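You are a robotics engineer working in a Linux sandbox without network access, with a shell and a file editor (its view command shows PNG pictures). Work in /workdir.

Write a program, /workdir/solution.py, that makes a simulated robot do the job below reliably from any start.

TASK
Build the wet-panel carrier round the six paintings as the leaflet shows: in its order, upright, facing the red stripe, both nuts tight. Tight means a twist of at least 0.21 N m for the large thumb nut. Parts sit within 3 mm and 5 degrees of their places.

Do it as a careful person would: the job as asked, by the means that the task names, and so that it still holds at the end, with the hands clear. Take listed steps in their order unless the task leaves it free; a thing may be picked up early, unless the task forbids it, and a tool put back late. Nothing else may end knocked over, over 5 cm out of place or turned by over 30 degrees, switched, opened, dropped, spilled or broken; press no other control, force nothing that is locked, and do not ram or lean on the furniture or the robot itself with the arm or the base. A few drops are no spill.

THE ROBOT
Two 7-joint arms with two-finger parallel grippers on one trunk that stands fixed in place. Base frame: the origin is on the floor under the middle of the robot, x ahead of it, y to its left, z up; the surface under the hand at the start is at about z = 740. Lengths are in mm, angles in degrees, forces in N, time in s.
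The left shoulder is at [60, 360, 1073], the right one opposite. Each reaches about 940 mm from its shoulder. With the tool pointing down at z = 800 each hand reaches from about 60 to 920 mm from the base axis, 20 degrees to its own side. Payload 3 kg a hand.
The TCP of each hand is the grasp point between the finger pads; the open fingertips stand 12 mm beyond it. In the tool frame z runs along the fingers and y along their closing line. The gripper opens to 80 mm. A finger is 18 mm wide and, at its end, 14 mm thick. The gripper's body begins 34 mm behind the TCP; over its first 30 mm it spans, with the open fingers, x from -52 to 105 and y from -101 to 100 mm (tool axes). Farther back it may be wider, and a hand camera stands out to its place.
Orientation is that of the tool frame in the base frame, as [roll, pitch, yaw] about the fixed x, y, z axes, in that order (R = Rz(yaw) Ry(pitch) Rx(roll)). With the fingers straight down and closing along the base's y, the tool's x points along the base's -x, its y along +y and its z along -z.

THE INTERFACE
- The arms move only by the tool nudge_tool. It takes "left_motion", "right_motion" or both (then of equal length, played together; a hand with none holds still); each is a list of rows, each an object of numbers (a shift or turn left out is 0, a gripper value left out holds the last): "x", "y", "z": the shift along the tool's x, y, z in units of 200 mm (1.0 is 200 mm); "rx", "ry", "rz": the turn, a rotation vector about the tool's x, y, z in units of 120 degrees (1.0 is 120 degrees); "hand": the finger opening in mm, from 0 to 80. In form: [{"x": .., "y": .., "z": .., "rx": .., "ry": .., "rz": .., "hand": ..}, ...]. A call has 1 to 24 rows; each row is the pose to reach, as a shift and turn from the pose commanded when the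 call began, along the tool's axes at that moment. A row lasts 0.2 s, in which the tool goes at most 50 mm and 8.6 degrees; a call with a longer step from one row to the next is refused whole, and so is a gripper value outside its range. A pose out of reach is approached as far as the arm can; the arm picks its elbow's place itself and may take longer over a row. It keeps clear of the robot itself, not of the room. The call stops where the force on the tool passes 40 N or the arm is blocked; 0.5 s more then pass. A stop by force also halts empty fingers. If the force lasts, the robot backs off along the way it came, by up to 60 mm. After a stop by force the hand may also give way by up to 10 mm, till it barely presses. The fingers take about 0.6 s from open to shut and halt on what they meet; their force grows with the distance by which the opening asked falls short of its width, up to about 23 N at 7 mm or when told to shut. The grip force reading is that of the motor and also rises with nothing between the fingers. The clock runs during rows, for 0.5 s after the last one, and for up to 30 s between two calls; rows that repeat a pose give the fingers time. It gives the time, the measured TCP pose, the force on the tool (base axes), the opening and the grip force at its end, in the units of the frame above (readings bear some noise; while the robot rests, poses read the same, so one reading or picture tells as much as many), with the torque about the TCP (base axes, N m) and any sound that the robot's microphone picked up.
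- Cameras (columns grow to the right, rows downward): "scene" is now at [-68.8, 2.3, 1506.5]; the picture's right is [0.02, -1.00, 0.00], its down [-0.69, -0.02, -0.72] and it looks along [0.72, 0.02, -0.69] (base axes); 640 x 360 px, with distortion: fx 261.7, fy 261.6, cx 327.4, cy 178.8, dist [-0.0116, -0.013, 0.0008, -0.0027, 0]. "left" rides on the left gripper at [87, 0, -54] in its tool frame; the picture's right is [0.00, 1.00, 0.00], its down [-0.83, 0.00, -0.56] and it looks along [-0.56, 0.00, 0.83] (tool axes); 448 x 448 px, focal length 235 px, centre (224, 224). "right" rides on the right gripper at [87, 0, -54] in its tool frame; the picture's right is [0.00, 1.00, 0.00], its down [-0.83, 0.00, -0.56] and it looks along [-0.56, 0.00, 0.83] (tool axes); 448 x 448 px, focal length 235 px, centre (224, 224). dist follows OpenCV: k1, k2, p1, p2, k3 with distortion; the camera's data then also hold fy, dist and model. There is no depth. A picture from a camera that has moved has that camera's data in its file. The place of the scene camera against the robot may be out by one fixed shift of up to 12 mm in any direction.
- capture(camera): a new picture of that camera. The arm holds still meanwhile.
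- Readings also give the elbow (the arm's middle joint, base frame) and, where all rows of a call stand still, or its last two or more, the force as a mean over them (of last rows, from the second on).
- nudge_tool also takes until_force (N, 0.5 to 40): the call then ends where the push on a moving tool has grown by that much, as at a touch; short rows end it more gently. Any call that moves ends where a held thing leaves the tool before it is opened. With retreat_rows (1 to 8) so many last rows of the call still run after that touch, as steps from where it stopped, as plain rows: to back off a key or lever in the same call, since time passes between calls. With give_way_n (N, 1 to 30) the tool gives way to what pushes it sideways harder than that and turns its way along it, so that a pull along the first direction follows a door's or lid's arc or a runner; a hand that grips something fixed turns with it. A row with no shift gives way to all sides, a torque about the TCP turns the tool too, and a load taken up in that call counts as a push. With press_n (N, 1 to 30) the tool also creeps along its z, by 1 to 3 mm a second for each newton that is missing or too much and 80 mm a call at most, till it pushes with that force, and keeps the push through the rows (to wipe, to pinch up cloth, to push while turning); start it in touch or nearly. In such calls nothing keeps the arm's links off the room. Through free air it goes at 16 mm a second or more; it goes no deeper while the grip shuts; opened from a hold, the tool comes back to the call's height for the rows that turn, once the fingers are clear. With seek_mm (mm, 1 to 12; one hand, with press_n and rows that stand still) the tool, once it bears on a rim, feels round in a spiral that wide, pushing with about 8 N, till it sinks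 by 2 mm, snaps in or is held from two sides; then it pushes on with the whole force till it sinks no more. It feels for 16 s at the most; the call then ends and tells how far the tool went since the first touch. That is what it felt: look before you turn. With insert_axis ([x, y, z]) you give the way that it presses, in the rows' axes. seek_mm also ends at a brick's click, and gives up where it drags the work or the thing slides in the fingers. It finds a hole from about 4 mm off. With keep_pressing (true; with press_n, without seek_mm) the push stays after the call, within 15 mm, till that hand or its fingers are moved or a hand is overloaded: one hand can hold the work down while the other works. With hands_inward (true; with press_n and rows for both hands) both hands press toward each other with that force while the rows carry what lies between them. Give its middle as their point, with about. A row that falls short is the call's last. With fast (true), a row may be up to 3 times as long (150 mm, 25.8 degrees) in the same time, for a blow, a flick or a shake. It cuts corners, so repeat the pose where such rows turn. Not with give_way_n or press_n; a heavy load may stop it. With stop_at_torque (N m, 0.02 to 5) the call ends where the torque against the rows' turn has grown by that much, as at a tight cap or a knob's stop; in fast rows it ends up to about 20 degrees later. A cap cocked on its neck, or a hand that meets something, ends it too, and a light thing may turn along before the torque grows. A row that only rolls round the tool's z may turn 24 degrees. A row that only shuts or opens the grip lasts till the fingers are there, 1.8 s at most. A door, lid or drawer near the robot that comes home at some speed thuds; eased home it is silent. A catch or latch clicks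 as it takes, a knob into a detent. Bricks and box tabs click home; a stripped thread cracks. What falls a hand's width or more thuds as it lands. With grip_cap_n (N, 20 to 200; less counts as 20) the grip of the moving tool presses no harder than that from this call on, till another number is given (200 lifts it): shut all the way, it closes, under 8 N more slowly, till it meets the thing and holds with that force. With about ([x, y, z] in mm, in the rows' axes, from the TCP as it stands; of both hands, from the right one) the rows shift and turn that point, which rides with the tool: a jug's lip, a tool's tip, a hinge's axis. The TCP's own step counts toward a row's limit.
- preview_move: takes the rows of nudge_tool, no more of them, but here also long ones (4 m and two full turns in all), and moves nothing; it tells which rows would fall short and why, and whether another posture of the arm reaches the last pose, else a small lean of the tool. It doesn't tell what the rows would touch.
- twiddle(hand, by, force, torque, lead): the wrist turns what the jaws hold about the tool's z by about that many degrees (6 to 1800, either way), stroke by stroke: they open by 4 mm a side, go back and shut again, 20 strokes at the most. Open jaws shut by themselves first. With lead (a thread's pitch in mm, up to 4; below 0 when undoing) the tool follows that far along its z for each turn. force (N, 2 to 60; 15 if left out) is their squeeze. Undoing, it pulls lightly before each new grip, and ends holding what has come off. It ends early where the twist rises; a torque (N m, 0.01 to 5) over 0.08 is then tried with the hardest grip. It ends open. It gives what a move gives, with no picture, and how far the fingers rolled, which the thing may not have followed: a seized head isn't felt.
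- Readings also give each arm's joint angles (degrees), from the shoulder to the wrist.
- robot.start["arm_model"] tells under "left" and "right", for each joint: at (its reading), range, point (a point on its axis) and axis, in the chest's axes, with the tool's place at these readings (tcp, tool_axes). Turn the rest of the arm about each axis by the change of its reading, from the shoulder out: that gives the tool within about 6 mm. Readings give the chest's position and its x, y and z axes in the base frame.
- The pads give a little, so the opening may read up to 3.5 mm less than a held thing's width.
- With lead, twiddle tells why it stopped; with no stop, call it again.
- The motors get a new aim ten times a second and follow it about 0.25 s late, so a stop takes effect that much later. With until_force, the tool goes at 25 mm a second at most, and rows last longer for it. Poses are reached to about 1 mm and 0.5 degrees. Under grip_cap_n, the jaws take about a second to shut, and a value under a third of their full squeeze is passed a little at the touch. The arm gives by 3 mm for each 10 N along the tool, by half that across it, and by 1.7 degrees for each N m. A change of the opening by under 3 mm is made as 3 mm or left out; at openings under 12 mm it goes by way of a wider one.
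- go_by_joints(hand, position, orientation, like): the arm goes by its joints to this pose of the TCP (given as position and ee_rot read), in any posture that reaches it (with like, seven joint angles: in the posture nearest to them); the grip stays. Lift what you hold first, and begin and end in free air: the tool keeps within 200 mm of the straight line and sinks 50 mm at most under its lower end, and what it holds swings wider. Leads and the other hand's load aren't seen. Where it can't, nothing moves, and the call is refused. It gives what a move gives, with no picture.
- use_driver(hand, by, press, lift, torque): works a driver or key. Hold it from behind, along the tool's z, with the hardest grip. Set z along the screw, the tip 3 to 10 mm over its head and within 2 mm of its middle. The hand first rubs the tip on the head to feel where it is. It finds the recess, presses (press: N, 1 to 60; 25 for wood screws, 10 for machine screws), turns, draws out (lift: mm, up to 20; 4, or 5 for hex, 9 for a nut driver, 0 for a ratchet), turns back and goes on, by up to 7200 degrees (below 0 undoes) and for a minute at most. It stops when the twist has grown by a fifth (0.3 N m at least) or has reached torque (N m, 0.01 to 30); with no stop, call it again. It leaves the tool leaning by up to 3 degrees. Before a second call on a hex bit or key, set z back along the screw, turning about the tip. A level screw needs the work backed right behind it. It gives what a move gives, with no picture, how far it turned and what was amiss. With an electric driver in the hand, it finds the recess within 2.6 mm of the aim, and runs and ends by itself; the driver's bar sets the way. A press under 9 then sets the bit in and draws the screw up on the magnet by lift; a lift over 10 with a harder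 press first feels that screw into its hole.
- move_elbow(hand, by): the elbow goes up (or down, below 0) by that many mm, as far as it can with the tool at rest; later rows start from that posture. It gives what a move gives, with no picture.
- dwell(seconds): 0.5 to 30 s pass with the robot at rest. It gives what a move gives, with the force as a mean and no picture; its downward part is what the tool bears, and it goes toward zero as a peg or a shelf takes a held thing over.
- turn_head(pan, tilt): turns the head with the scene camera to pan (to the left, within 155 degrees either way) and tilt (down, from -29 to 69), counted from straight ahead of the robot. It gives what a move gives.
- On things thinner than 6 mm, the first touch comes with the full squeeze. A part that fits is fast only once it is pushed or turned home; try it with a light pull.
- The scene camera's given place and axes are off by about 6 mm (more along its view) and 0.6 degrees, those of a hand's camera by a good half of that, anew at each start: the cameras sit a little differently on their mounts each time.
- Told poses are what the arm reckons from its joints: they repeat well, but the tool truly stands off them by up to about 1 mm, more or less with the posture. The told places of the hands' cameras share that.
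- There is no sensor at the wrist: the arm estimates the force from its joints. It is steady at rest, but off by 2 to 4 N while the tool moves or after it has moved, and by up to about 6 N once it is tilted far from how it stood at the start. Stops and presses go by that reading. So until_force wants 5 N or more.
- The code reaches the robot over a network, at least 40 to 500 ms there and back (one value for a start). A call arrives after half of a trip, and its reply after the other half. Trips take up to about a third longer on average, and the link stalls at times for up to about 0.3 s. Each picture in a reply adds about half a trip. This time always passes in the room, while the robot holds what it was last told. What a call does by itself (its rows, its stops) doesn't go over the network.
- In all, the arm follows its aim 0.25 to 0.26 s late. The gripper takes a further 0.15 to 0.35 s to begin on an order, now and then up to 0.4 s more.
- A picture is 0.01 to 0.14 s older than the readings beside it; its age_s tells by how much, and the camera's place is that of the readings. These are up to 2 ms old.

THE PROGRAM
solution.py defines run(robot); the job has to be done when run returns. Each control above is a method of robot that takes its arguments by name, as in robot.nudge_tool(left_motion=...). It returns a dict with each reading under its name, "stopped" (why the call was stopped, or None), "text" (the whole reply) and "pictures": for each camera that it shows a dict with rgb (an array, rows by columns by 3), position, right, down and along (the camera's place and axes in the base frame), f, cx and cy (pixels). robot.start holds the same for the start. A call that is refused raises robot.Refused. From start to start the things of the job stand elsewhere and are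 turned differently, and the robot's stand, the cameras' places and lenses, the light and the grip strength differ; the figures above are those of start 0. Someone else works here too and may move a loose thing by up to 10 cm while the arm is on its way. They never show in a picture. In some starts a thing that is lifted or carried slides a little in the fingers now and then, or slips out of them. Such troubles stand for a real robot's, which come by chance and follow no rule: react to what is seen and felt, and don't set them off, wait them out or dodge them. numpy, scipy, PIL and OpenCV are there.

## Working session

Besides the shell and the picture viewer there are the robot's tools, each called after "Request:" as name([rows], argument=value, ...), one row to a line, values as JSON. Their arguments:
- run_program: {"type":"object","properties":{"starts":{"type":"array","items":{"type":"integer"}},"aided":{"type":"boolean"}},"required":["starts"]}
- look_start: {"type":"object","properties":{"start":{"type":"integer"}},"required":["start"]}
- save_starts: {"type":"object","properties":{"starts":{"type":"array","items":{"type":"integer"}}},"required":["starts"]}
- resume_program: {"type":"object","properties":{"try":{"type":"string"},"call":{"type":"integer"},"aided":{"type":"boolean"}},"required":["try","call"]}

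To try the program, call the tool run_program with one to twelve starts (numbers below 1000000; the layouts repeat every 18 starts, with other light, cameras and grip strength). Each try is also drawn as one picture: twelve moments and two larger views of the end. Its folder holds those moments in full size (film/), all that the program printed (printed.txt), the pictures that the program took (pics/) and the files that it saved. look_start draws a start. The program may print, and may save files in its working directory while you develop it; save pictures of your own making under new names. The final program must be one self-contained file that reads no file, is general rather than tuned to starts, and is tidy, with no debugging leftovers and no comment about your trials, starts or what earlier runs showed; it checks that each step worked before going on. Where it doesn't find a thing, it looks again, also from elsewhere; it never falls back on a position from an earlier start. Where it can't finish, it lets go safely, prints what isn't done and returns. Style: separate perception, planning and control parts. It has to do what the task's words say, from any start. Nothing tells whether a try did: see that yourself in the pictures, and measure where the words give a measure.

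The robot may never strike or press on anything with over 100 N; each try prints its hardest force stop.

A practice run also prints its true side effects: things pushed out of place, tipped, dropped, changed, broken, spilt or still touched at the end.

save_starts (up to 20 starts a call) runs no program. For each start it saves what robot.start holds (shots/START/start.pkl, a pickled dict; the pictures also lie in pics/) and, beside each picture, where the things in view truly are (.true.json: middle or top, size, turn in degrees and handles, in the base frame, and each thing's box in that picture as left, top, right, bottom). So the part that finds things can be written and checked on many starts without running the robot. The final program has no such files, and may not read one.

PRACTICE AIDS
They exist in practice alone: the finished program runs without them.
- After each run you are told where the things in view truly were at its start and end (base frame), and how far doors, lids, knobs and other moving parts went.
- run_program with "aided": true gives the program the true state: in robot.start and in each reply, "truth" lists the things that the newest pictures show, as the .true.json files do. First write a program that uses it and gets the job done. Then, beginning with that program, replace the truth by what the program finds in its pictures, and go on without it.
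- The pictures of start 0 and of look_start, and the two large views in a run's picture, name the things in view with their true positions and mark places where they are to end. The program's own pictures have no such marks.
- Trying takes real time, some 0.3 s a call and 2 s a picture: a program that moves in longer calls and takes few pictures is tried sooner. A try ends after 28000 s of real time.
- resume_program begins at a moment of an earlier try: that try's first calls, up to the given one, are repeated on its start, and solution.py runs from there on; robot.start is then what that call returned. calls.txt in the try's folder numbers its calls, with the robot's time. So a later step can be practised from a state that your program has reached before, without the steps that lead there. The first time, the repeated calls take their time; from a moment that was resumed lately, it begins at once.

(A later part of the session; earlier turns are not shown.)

```bash
cd /workdir; ls; wc -l src/*.py; grep -n "FOUND" src/*.py
```

```text
__pycache__
dev
pics
runs
shots
solution.py
src
start0
tmp
   355 src/a_model.py
   287 src/b_vision.py
   562 src/c_finding.py
   247 src/d_geometry.py
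   615 src/e_planning.py
   165 src/f_control.py
   236 src/g_bench.py
   567 src/h_job.py
  3034 total
src/c_finding.py:158:    if support(own, [tips], tips)[0] > FOUND:
src/c_finding.py:290:FOUND = 0.55
src/c_finding.py:318:    parts, doubts = [floor], [] if share >= FOUND else ["floor"]
src/c_finding.py:322:        if share < FOUND:
src/c_finding.py:372:    if share < FOUND or amount < 8:
src/c_finding.py:387:        if share < max(FOUND, shares[base] + 0.05, 0.5 + 4 / max(amount, 1)):
```

```bash
cd /workdir; cat src/c_finding.py
```

```text
# =====================================================================================
# Perception: finding the things on the table
# =====================================================================================

class Overhead:
    """What several views agree on at a given height, as maps seen from above.

    A cell holds a level edge's strength times the cosine and sine of twice its direction,
    so that clutter cancels out, and how far it stands out by the warm colour of wood.
    """

    CELL = 3.0

    def __init__(self, views, area, known, farthest=750.0):
        self.views, self.low, self.farthest = views, np.array(area[0], float), farthest
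        self.count = np.ceil((np.array(area[1]) - self.low) / self.CELL).astype(int)
        self.masks = [uncovered(view, known).astype(np.float32) for view in views]
        self.levels = {}

    def level(self, height):
        if height not in self.levels:
            xs, ys = np.meshgrid(*[low + (np.arange(2 * count) - 0.5) * self.CELL / 2
                                   for low, count in zip(self.low, self.count)], indexing="ij")
            points = np.stack([xs, ys, np.full(xs.shape, TABLE + height)], -1)
            total, weights = 0.0, 0.6
            for view, mask in zip(self.views, self.masks):
                pixels, depth = view.project(points)
                distance = np.linalg.norm(points - view.eye[:3, 3], axis=-1)
                weight = view.sample(pixels, mask) * view.shows(pixels) * np.clip((self.farthest - distance) / 250, 0, 1)
                total = total + weight[..., None] * self._features(view.sample(pixels), depth / view.focal[0])
                weights = weights + weight
            agreed = cv2.resize((total / weights[..., None]).astype(np.float32), tuple(self.count[::-1]),
                                interpolation=cv2.INTER_AREA)
            edges, warm = agreed[..., :2], np.maximum(agreed[..., 2] - 0.3, 0)
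            self.levels[height] = np.dstack([cv2.GaussianBlur(edges, (0, 0), 0.6) - 0.7 * cv2.GaussianBlur(edges, (0, 0), 3.5),
                                             cv2.GaussianBlur(warm, (0, 0), 1.0) - cv2.GaussianBlur(warm, (0, 0), 9.0)])
        return self.levels[height]

    def _features(self, image, pixel_size):
        smooth = cv2.GaussianBlur(image @ OPPONENT, (0, 0), 0.7)
        along_x, along_y = (cv2.Sobel(smooth, cv2.CV_32F, *order, scale=0.125) for order in ((0, 1), (1, 0)))
        xx, yy, xy = ((a * b).sum(-1) for a, b in ((along_x, along_x), (along_y, along_y), (along_x, along_y)))
        light = np.abs(smooth[..., 0]) + 25
        contrast = np.sqrt((xx + yy) * 150 / light) * pixel_size / (self.CELL / 2)
        strength = sureness(contrast / 1.6) / (xx + yy + 1e-6)
        return np.dstack([(yy - xx) * strength, -2 * xy * strength, np.clip(smooth[..., 1] / light * 6 - 0.5, 0, 1)])

    def likely_poses(self, group, count, yaws, rest=frame()):
        """The poses at which a group of parts fits best, the best first. rest is how it lies over a point of the table."""
        marks = landmarks(group, rest)
        pad = int(np.linalg.norm(marks[:, :2], axis=1).max() / self.CELL) + 2
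        maps = {height: np.pad(self.level(height), ((pad, pad), (pad, pad), (0, 0))) for height in set(marks[:, 2])}
        peaks = []
        for yaw in yaws:
            cells = np.round(apply(frame(yaw=yaw), marks[:, :3])[:, :2] / self.CELL).astype(int) + pad
            score, answers = np.zeros(self.count, np.float32), {}
            for (i, j), (height, direction) in zip(cells, marks[:, 2:]):
                if (height, direction) not in answers:
                    twice = np.radians(2 * (direction + yaw))
                    answers[height, direction] = maps[height] @ np.float32(Z if direction < 0 else [np.cos(twice), np.sin(twice), 0])
                score += answers[height, direction][i:i + self.count[0], j:j + self.count[1]]
            tops = np.argwhere(score >= cv2.dilate(score, np.ones((7, 7), np.uint8)))
            tops = tops[np.argsort(-score[tuple(tops.T)])[:count]]
            peaks += [(score[i, j], *(self.low + np.array([i, j]) * self.CELL), yaw) for i, j in tops]
        chosen = []
        for _, *peak in sorted(peaks, reverse=True):
            if all(np.hypot(peak[0] - x, peak[1] - y) > 14 or abs(wrap(peak[2] - yaw)) > 15 for x, y, yaw in chosen):
                chosen.append(peak)
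            if len(chosen) == count:
                break
        return [frame(x, y, TABLE, yaw) @ rest for x, y, yaw in chosen]


def uncovered(view, parts):
    """The pixels of a view that show neither the fingers nor one of the parts."""
    mask = np.zeros(view.free.shape, np.uint8)
    for part in parts:
        for box in part.shape.boxes if part.kind == "leaflet" else part.shape.hull:
            pixels, depth = view.project(apply(part.world(view.tools), box_corners(box)))
            if depth.min() > 20:
                cv2.fillConvexPoly(mask, cv2.convexHull(np.round(pixels).astype(np.int32)), 1)
    return view.free & (cv2.dilate(mask, np.ones((3, 3), np.uint8)) == 0)


WOOD = {"wall": list(itertools.product([0], np.linspace(-70, 70, 13), (20, 64, WALL_HEIGHT))),
        "stand": list(itertools.product((-15, 15), np.linspace(-58, 58, 9), [STAND_HEIGHT])),
        "bar": list(itertools.product(np.linspace(-108, 108, 9), (-16, 16), [BAR_HEIGHT]))}


def landmarks(group, rest):
    """What shows of a group from above: x, y, height and an edge's direction, or -1 for wood."""
    placed = [(rest @ inverse(group[0].world()) @ part.world(), part) for part in group]

    def covered(points):
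        return any(crosses(apply(inverse(pose), points), 500 * pose[2:3, :3] + 1e-6, part.shape.boxes).any() for pose, part in placed)

    marks = []
    for pose, part in placed:
        marks += [(*apply(pose, point), -1) for point in WOOD.get(part.kind, ()) if tilt_of(pose) < 1]
        for piece in part.shape.pieces:
            along = pose[:3, :3] @ piece[3:6]
            if abs(along[2]) < 0.4 and (piece[6] > 6.2 or part.kind != "wall"):
                across = unit(np.cross(along, Z))
                middle = apply(pose, piece[:3]) + piece[10] * across
                if not covered(middle + [[-1.5], [1.5]] * across + (2 + abs(piece[10])) * Z):
                    marks.append((*middle, np.round(np.degrees(np.arctan2(along[1], along[0]))) % 180))
    return np.round(np.array(marks) / [1, 1, 4, 1]) * [1, 1, 4, 1]


def new_group(kind):
    """A thing as it stands at the start: the part that is on the table, followed by those that it holds."""
    base = Part(kind, frame(z=TABLE))
    if kind == "stand":
        return [base, Part("wall", frame(z=STAND_HEIGHT), base)]
    if kind == "rack":
        return [base] + [Part("painting" if slot else "guard", frame(0, y, SLOT_FLOOR), base) for slot, y in enumerate(SLOT_Y)]
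    return [base]


VIEW_SLACK = (0.5, 0.5, 0.5, 0.06, 0.06, 0.06)
TURNS = {"nut": [0], "rack": range(0, 360, 4), "leaflet": range(-130, -49, 2)}


def sliding(part, shift=3.0, turn=2.0):
    """How far the six values of a part that stands on the table may be off."""
    return shift, shift, 0, 0, 0, turn * (part.kind != "nut")


def hole_share(views, scene, bar):
    """How plainly the bar's holes show as dark spots. That tells it from the other straight things in the room."""
    ring = [(0, 0)] + [(9 * np.cos(angle), 9 * np.sin(angle)) for angle in np.radians(range(0, 360, 60))]
    points = [(side * ROD_X + x, y, BAR_HEIGHT) for side in (-1, 1) for x, y in ring]
    light = colours_at(views, scene, bar, points).sum(2).reshape(-1, len(ring)) + 30
    plainness = np.clip(3 * (1 - light[:, 0] / light[:, 1:].min(1)), 0, 1)
    return np.nansum(plainness) / (np.isfinite(plainness).sum() + 0.5)


def group_support(views, scene, group):
    """How well the views bear out a group of parts; its weakest feature counts half."""
    shares = [hole_share(views, scene, part) for part in group if part.kind == "bar"]
    for part in group:
        share, amount = support(views, scene, part)
        shares.append((share * amount + 0.3 * 5) / (amount + 5))
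    return (np.mean(shares) + min(shares)) / 2


def place_camera(camera, views):
    """Finds where a camera sits on its hand from the wide open fingers. That leaves it free only to swing about them."""
    own, tips = [copy.copy(view) for view in views if view.camera is camera], Part("fingertips", np.eye(4), camera.name)
    for view in own:
        view.free = np.ones_like(view.free)
    camera.pose, camera.slack = np.eye(4), MOUNT_SLACK
    for span, step in ((12, 1.0), (2, 0.4)):
        search(own, [tips], tips, (span, span, span, 0, 0, 0), [step] * 6)
    refine(own, [tips], {tips: (2, 2, 2, 0.05, 0.05, 0.05)})
    if support(own, [tips], tips)[0] > FOUND:
        camera.pose, camera.slack = inverse(tips.pose), (0, 0, 0, *MOUNT_SLACK[3:])


def calibrate(views, scene, tolerances):
    """Fits the cameras' mounts together with the things that stand on the table."""
    freedoms = {part: sliding(part, 4, 3) for part in scene if part.parent is None}
    freedoms.update({view.camera: view.camera.slack for view in views})
    refine(views, scene, freedoms, tolerances=tolerances)


def find_floor(views, area):
    """Finds the floor with cameras that aren't calibrated yet, and calibrates them on it."""
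    floor, cameras, answers = Part("floor", frame(z=TABLE)), {view.camera for view in views}, []
    for camera in cameras:
        place_camera(camera, views)
    placed = {camera: camera.pose for camera in cameras}
    for floor.pose in Overhead(views, area, []).likely_poses([floor], 3, range(0, 180, 4)):
        for camera in cameras:
            camera.pose = placed[camera]
        calibrate(views, [floor], (7, 5, 4, 3, 2, 1))
        answers.append((group_support(views, [floor], [floor]), floor.pose, {camera: camera.pose for camera in cameras}))
    DEBUG.append(("floor", [a[:2] for a in answers]))  #dbg
    share, floor.pose, mounts = max(answers, key=lambda answer: answer[0])
    for camera in cameras:
        camera.pose = mounts[camera]
    return floor, share


def locate(group, views, known, overhead, tries=4):
    """Puts a group of parts where the views bear it out best, clear of the known ones. Returns that support."""
    base, scene, answers = group[0], known + group, [(0.0, group[0].pose)]
    taken = Solids.of_parts([part for part in known if part.holder is None])
    flips = (0, 180) if base.kind == "stand" else (0,)
    for pose in overhead.likely_poses(group, 120, TURNS.get(base.kind, range(0, 180, 4))):
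        for flip in flips:
            base.pose = pose @ frame(yaw=flip)
            if Solids.of_parts(group).gap_to(taken) > -5:
                search(views, scene, base, sliding(base, 6, 4), (1.2, 1.2, 1, 1, 1, 1))
                refine(views, scene, {base: sliding(base)}, tolerances=(1.5, 1.0))
                answers.append((group_support(views, scene, group), base.pose))
        if len(answers) > tries * len(flips) and max(share for share, _ in answers) > 0.62:
            break
    DEBUG.append((base.kind, answers[1:]))  #dbg
    share, base.pose = max(answers, key=lambda answer: answer[0])
    return share


def colours_at(views, scene, part, points):
    """The colours of points of a part in each view that shows them, and nan in the others."""
    colours = []
    for view in views:
        spots = apply(part.world(view.tools), points)
        pixels, depth = view.project(spots)
        shown = view.shows(pixels) & ~hidden(spots, view, scene) & (depth > 30) & (depth < 750)
        colours.append(np.where(shown[:, None], view.sample(pixels[None])[0], np.nan))
    return np.array(colours)


def known_mean(values, default=0.0):
    values = values[np.isfinite(values)]
    return values.mean() if len(values) > 5 else default


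def stripe_lead(views, scene, floor):
    """How much more a band stands out as red from the wood beside it where the stripe should be than at the opposite edge."""
    redness = {}
    for y in (-78, -69, 69, 78):
        red, green, blue = colours_at(views, scene, floor, [(x, y, FLOOR_TOP + 0.5) for x in range(-50, 51, 5)]).T
        redness[y] = (red - green) / (np.abs(red - blue) + 25)
    return known_mean(redness[-78] - redness[-69]) - known_mean(redness[78] - redness[69])


def groove_lead(views, scene, wall):
    """How much more the face that should be grooved is striped at the grooves' pitch than the other face."""
    depths = []
    for x in (8.3, -8.3):
        line = [(x, y, z) for z in (40, 60, 80, 100) for y in np.arange(-72, 72, 2.25)]
        light = np.log(colours_at(views, scene, wall, line).sum(2) + 30).reshape(len(views), 4, 8, 8)
        wave = (light * np.exp(2j * np.pi * np.arange(8) / 8)).mean(3).reshape(len(views), -1)
        depths.append(max(abs(known_mean(row)) for row in wave))
    return depths[0] - depths[1]


def facing(views, part, sign):
    """The views that look at one side of a panel from well off its plane."""
    return [view for view in views if sign * unit(apply(inverse(part.world(view.tools)), view.eye[:3, 3]))[1] > 0.2]


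def faces_backward(views, scene, painting):
    """Whether the side that should be painted is plain, while the other one shows a picture."""
    spreads = []
    for sign in (-1, 1):
        grid = [(x, 2.3 * sign, z) for x in range(-66, 67, 4) for z in range(56, 95, 4)]
        shown = [colours[colours.max(1) < 250] for colours in colours_at(facing(views, painting, sign), scene, painting, grid)]
        spreads.append([(colours / (colours.sum(1, keepdims=True) + 20)).std(0).sum() for colours in shown if len(colours) > 200])
    painting.spreads = spreads  #dbg
    return all(spreads) and max(spreads[0]) < 0.028 and min(spreads[1]) > 2.5 * max(spreads[0])


HUES = {"purple": (285, 30), "blue": (216, 20), "green": (108, 28), "yellow": (47, 9), "orange": (27, 7), "red": (5, 9)}


def hue_shares(views, scene, painting):
    """How much of each of the hues a painting shows. Its top edge, where others shine on it least, counts half."""
    edge = colours_at(views, scene, painting, [(x, 0, PAINTING_HEIGHT + 0.3) for x in range(-70, 71, 2)])
    faces = [colours_at(facing(views, painting, sign), scene, painting,
                        [(x, 2.3 * sign, z) for x in range(-68, 69, 4) for z in range(60, 97, 6)]) for sign in (-1, 1)]
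    hues, weights = [], []
    for group in ([edge], faces):
        colours = np.nan_to_num(np.concatenate([np.zeros((1, 3))] + [some.reshape(-1, 3) for some in group]))
        hue, saturation, value = cv2.cvtColor(np.float32(colours[None] / 255), cv2.COLOR_RGB2HSV)[0].T
        weight = np.clip(saturation - 0.12, 0, 0.4) * np.minimum(value * 3, 1)
        hues.append(hue)
        weights.append(weight / (weight.sum() + 3))
    hue, weight = np.concatenate(hues), np.concatenate(weights)
    return {name + " painting": np.exp(-0.5 * (wrap(hue - middle) / width) ** 2) @ weight / (weight.sum() + 0.1)
            for name, (middle, width) in HUES.items()}


def name_paintings(views, scene, paintings):
    """Names the paintings after their colours. Returns how much of its colour the faintest one shows."""
    shares = [list(hue_shares(views, scene, painting).values()) for painting in paintings]
    rows, columns = linear_sum_assignment(-np.log(np.array(shares) + 0.02))
    for row, column in zip(rows, columns):
        paintings[row].name = list(HUES)[column] + " painting"
    DEBUG.append(("colours", np.array(shares)))  #dbg
    return np.array(shares)[rows, columns].min()


WORK_AREA = ((300, -740), (1020, 740))
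THINGS = ("rack", "rack", "handle", "bar", "stand", "stand", "nut", "nut")
FOUND = 0.55


def turn_round(part):
    part.pose = part.pose @ frame(yaw=180)


def read_details(views, parts):
    """Settles what the outlines leave open: the sides of the stripe, the grooves and the pictures, and the colours.

    Returns whether the stripe and the colours were plain to see.
    """
    floor = next(part for part in parts if part.kind == "floor")
    if stripe_lead(views, parts, floor) < 0:
        turn_round(floor)
    for part in parts:
        if part.kind == "wall" and groove_lead(views, parts, part) < -0.08:
            turn_round(part)
        if part.kind == "painting" and faces_backward(views, parts, part):
            turn_round(part)
    clearness = name_paintings(views, parts, [part for part in parts if part.kind == "painting"])
    DEBUG.append(("details", stripe_lead(views, parts, floor), clearness))  #dbg
    return stripe_lead(views, parts, floor) > 0.08 and clearness > 0.15


def first_scene(views):
    """All the things of the job as the views show them, and the names of those that they leave in doubt."""
    floor, share = find_floor(views, WORK_AREA)
    parts, doubts = [floor], [] if share >= FOUND else ["floor"]
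    for kind in THINGS:
        group = new_group(kind)
        share = locate(group, views, parts, Overhead(views, WORK_AREA, parts))
        if share < FOUND:
            doubts.append(kind)
            continue
        parts += group
        if kind != "nut":
            calibrate(views, parts, (2, 1))
    if not doubts and not read_details(views, parts):
        doubts.append("colours")
    leaflet, middle = new_group("leaflet"), floor.pose[:2, 3]
    if locate(leaflet, views, parts, Overhead(views, (middle + (100, -450), middle + (560, 450)), parts, 1000)) > 0.45:
        parts += leaflet
    return parts, doubts


def table_area(views, parts):
    """The corners of a rectangle that is all table, and the x of the table's front edge if that shows.

    The rectangle is that round the parts, widened toward the table's edges.
    """
    corners = np.concatenate([apply(part.world(), box_corners(np.array(part.shape.bounds)))[:, :2]
                              for part in parts if part.kind != "leaflet"])
    inner = np.array([corners.min(0), corners.max(0)])
    area, front = inner.copy(), None
    for side, axis in ((0, 0), (0, 1), (1, 1)):
        outward, strip = 2 * side - 1, inner.copy()
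        strip[:, axis] = np.sort(inner[side, axis] + outward * np.array([-15, 285]))
        lines = Overhead(views, strip, parts).level(0)[..., 0] * (2 * axis - 1)
        places = strip[0, axis] + Overhead.CELL * np.flatnonzero(np.percentile(lines, 35, axis=1 - axis) > 0.15)
        if len(places):
            edge = places[outward * places < (outward * places).min() + 8].mean()
            area[side, axis] = outward * max(outward * edge - 17, outward * inner[side, axis])
            front = edge if axis == 0 else front
    return area, front


def bases_of(parts):
    return [part for part in parts if part.parent is None and part.kind != "leaflet"]


def group_of(parts, base):
    return [base] + [part for part in parts if part.base is base and part is not base]


def refind(views, parts, base):
    """Fits a thing on the table anew, with all that it bears, if the views show it near its place. Returns their support."""
    pose = base.pose
    search(views, parts, base, sliding(base, 9, 5), (1.2, 1.2, 1, 1, 1, 1))
    refine(views, parts, {base: sliding(base)}, tolerances=(1.5, 1.0))
    share, amount = support(views, parts, *group_of(parts, base))
    DEBUG.append(("follow", base.kind, share))  #dbg
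    if share < FOUND or amount < 8:
        base.pose = pose
    return share * (base.pose is not pose)


def follow_up(views, parts):
    """Fits the known things anew, and looks all over for those that have gone or fit poorly. Returns the ones not found."""
    shares = {base: refind(views, parts, base) for base in bases_of(parts)}
    gone = [base for base in shares if not shares[base] and (len(group_of(parts, base)) > 1 or base.kind not in ("rack", "stand"))]
    for base in gone + [base for base in shares if base.kind in SMALL and 0 < shares[base] < 0.68]:
        group, pose = group_of(parts, base), base.pose
        known = [part for part in parts if part.base is not base and part.base not in gone]
        locate(group, views, known, Overhead(views, WORK_AREA, known))
        share, amount = support(views, known + group, *group)
        DEBUG.append(("follow", "located", share, amount))  #dbg
        if share < max(FOUND, shares[base] + 0.05, 0.5 + 4 / max(amount, 1)):
            base.pose = pose
            continue
        gone = [thing for thing in gone if thing is not base]
        if base.kind == "floor" and stripe_lead(views, parts, base) < 0:
            turn_round(base)
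    return gone


# =====================================================================================
# Perception: finding what has fallen
# =====================================================================================

# The ways in which a part that has fallen may lie, and the heights of the table, the holders and the carrier under it.
ATTITUDES = {"painting": [frame(roll=roll) for roll in (0, 20, 40, 60, 77, 90)] + [frame(pitch=8, roll=90)],
             "guard": [frame(roll=roll) for roll in (0, 30, 60, 90)] + [frame(pitch=8, roll=90)],
             "wall": [frame(pitch=pitch) for pitch in (0, 81, 90, 99, -81, -90, -99)],
             "bar": [frame(), frame(roll=180)], "handle": [frame(), frame(roll=100)],
             "nut": [frame(), frame(roll=180)] + [frame(yaw=yaw, roll=90) for yaw in range(0, 360, 45)]}
LEVELS = (0, 18)
ANYHOW = (6, 6, 6, 6, 6, 4)
Guess = namedtuple("Guess", "gain share parent pose")


def middle_of(part):
    return apply(part.world(), np.mean(part.shape.bounds, axis=0))


def glimpse(view, point):
    """How large things at a point appear in a view; 0 if it doesn't show the point."""
    pixel, depth = view.project(point[None])
    return float(view.shows(pixel, 25)[0]) / np.linalg.norm(point - view.eye[:3, 3]) * (depth[0] > 30)


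def best_views(views, point, count=6):
    return sorted(views, key=lambda view: -glimpse(view, point))[:count]


def holder_places(parts, part):
    """The free places that a part may have dropped into, each as a holder and a pose on it."""
    places = [(floor_of(parts), raised(seats[0], (THREAD_START - NUT_SEAT) * (name == "nut")))
              for name, step in LEAFLET if name == part.name for seats in step]
    if part.kind == "wall":
        places += [(stand, frame(z=STAND_HEIGHT, yaw=yaw)) for stand in of_kind(parts, "stand") for yaw in (0, 180)]
    if part.kind in PANELS:
        places += [(rack, frame(0, y, SLOT_FLOOR)) for rack in of_kind(parts, "rack") for y in SLOT_Y]
    return [(holder, pose) for holder, pose in places
            if not any(thing is not part and thing.parent is holder and np.abs(thing.pose - pose)[1:3, 3].max() < 10
                       and (thing.kind in PANELS or abs(thing.pose[0, 3] - pose[0, 3]) < 10) for thing in parts)]


def at_rest(part, others):
    """Whether a part lies on the table or on the other solids, and not in them. A slab that slants has to lean on them."""
    solids = Solids([(part.pose, part.shape.boxes)])
    height, gap = solids.lowest() - TABLE, solids.gap_to(others)
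    slants = part.kind in SLABS and np.abs(part.pose[2, :3]).max() < np.cos(np.radians(8))
    slack = NUT_COLLAR / 2 if part.kind == "nut" else 4
    return height > -slack and gap > -9 and (gap < 4 or height < slack and not slants)


def wood_share(views, scene, slab):
    """How much of a slab's faces has the warm colour of wood, leaving out what the sun bleaches."""
    middle, width, half, height = SLABS[slab.kind]
    grid = itertools.product(np.linspace(-0.9, 0.9, 13) * width, (-half - 0.3, half + 0.3), np.linspace(-0.7, 0.7, 5) * height)
    red, _, blue = colours_at(views, scene, slab, apply(middle, list(grid))).T
    return known_mean(np.clip((red - blue) / (red + blue + 20) * 12 - 0.8, 0, 1)[blue < 200], 1.0)


def weigh(views, parts, part, bonus=0.0):
    """The guess that a part is where it is put; its gain tells how much better the views are explained with it than without."""
    others = [thing for thing in parts if thing is not part]
    near = [thing for thing in others if np.linalg.norm(middle_of(thing) - middle_of(part)) < 220]
    gain = evidence(views, parts, part, *near) - (evidence(views, others, *near) if near else 0)
    if part.kind == "painting":
        gain -= 400 * max(0.2 - hue_shares(views, parts, part)[part.name], 0)
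    elif part.kind in SLABS:
        gain -= 120 * max(0.6 - wood_share(views, parts, part), 0)
    return Guess(gain + bonus, support(views, parts, part)[0], part.parent, part.pose)


def holder_guesses(views, parts, part):
    for part.parent, pose in holder_places(parts, part):
        for shift in range(-40, 41, 20) if part.parent.kind == "rack" else [0]:
            part.pose = pose @ frame(x=shift)
            near = best_views(views, middle_of(part))
            if part.parent.kind == "rack":
                search(near, parts, part, (10, 0, 0, 5, 0, 0), (1, 1, 1, 0.5, 1, 1))
            refine(near, parts, {part: (0.7, 0.7, 0.2, 0.7, 0.3, 0.3)}, tolerances=(1.5, 1.0))
            yield weigh(near, parts, part, 10)


def free_guesses(views, parts, part, spot, span, expected):
    """Guesses for a part that lies anyhow within a span of a spot, among them the pose that it is expected at.

    A panel that was stood on the table most likely still stands there.
    """
    others = Solids((thing.world(), thing.shape.boxes) for thing in parts if thing is not part)
    overhead = Overhead(best_views(views, np.r_[spot, TABLE], 8), (spot - span, spot + span), [])
    part.parent, poses = None, [expected]
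    for attitude, level in itertools.product(ATTITUDES[part.kind], LEVELS):
        rest = raised(attitude, level - Solids([(attitude, part.shape.boxes)]).lowest())
        likely = overhead.likely_poses([part], 40, TURNS.get(part.kind, range(0, 360, 4)), rest)
        poses += [pose for pose in likely if Solids([(pose, part.shape.boxes)]).gap_to(others) > -12][:5]
    stood = part.kind in PANELS and np.allclose(expected[2], (0, 0, 1, TABLE), atol=0.02)
    for pose in poses:
        part.pose = pose
        near = best_views(views, middle_of(part))
        refine(near, parts, {part: ANYHOW}, tolerances=(4, 3, 2, 1))
        apart = all(np.linalg.norm(middle_of(thing) - middle_of(part)) > 8 for thing in parts if thing is not part)
        if apart and at_rest(part, others):
            yield weigh(near, parts, part, 35 * (stood and pose is expected))


def sky_lead(views, scene, painting):
    """How much paler the side that should be painted is along its top than along its foot; nan if it doesn't show."""
    paleness = []
    for heights in (range(78, 95, 4), range(18, 35, 4)):
        strip = [(x, -2.3, z) for x in range(-66, 67, 4) for z in heights]
        colours = colours_at(facing(views, painting, -1), scene, painting, strip).reshape(-1, 3)
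        paleness.append(known_mean(colours.min(1) / (colours.max(1) + 5), np.nan))
    return paleness[0] - paleness[1]


def choose_twin(views, parts, panel, expected):
    """Of the four poses of a panel that have the same outline, takes the one that its picture and its past suggest."""
    middle, answers = frame(z=panel.shape.bounds[1][2] / 2), []
    for panel.pose in [panel.pose @ middle @ turn @ inverse(middle)
                       for turn in (frame(), frame(yaw=180), frame(roll=180), frame(pitch=180))]:
        likeness = (np.sum(panel.world()[:3, :3] * expected[:3, :3]) - 1) / 2
        lead = np.nan_to_num(sky_lead(views, parts, panel), nan=0.08) if panel.kind == "painting" else panel.world()[2, 2]
        answers.append((lead + 0.06 * likeness, panel.pose))
    DEBUG.append(("twins", [a[0] for a in answers]))  #dbg
    panel.pose = max(answers, key=lambda answer: answer[0])[1]


def levelled(part, axis):
    """A loose part's pose, turned about its middle till an axis of its own is vertical."""
    up, middle = part.pose[:3, :3] @ axis * np.sign(part.pose[2, :3] @ axis), middle_of(part)
    turn = unit(np.cross(up, Z) + 1e-12) * np.degrees(np.arccos(min(up[2], 1.0)))
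    return from_twist(np.r_[middle, turn]) @ frame(*-middle) @ part.pose


def on_table(part, pose):
    return raised(pose, TABLE - Solids([(pose, part.shape.boxes)]).lowest())


def find_fallen(views, parts, part, expected, spots, span):
    """Looks for a part in the free holders and round the spots, one after the other. False if it isn't found."""
    before, ends = (part.parent, part.pose), (part.world(), expected)
    found = list(holder_guesses(views, parts, part))
    for spot in spots:
        found += free_guesses(views, parts, part, spot, span, expected)
        if any(guess.share > 0.78 and guess.gain > 45 for guess in found):
            break
    DEBUG.append(("fallen", sorted(found, key=lambda guess: -guess.gain)))  #dbg

    def credit(guess):
        place = Part(part.kind, guess.pose, guess.parent).world()
        return guess.gain - max(min(np.linalg.norm((place - end)[:2, 3]) for end in ends) - 120, 0) / 15

    best = max(found, key=credit, default=None)
    if best is None or credit(best) < (8 if part.kind == "nut" else 15) or best.share < 0.45:
        part.parent, part.pose = before
        return False
    part.parent, part.pose = best.parent, best.pose
    if part.kind in PANELS:
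        choose_twin(best_views(views, middle_of(part)), parts, part, expected)
    steepest = np.eye(3)[np.argmax(np.abs(part.pose[2, :3]))]
    if part.parent is None and abs(part.pose[2, :3] @ steepest) > np.cos(np.radians(3.5)):
        part.pose = levelled(part, steepest)
        if abs(on_table(part, part.pose) - part.pose)[2, 3] < 3:
            part.pose = on_table(part, part.pose)
    return True


DEBUG = []  #dbg
```

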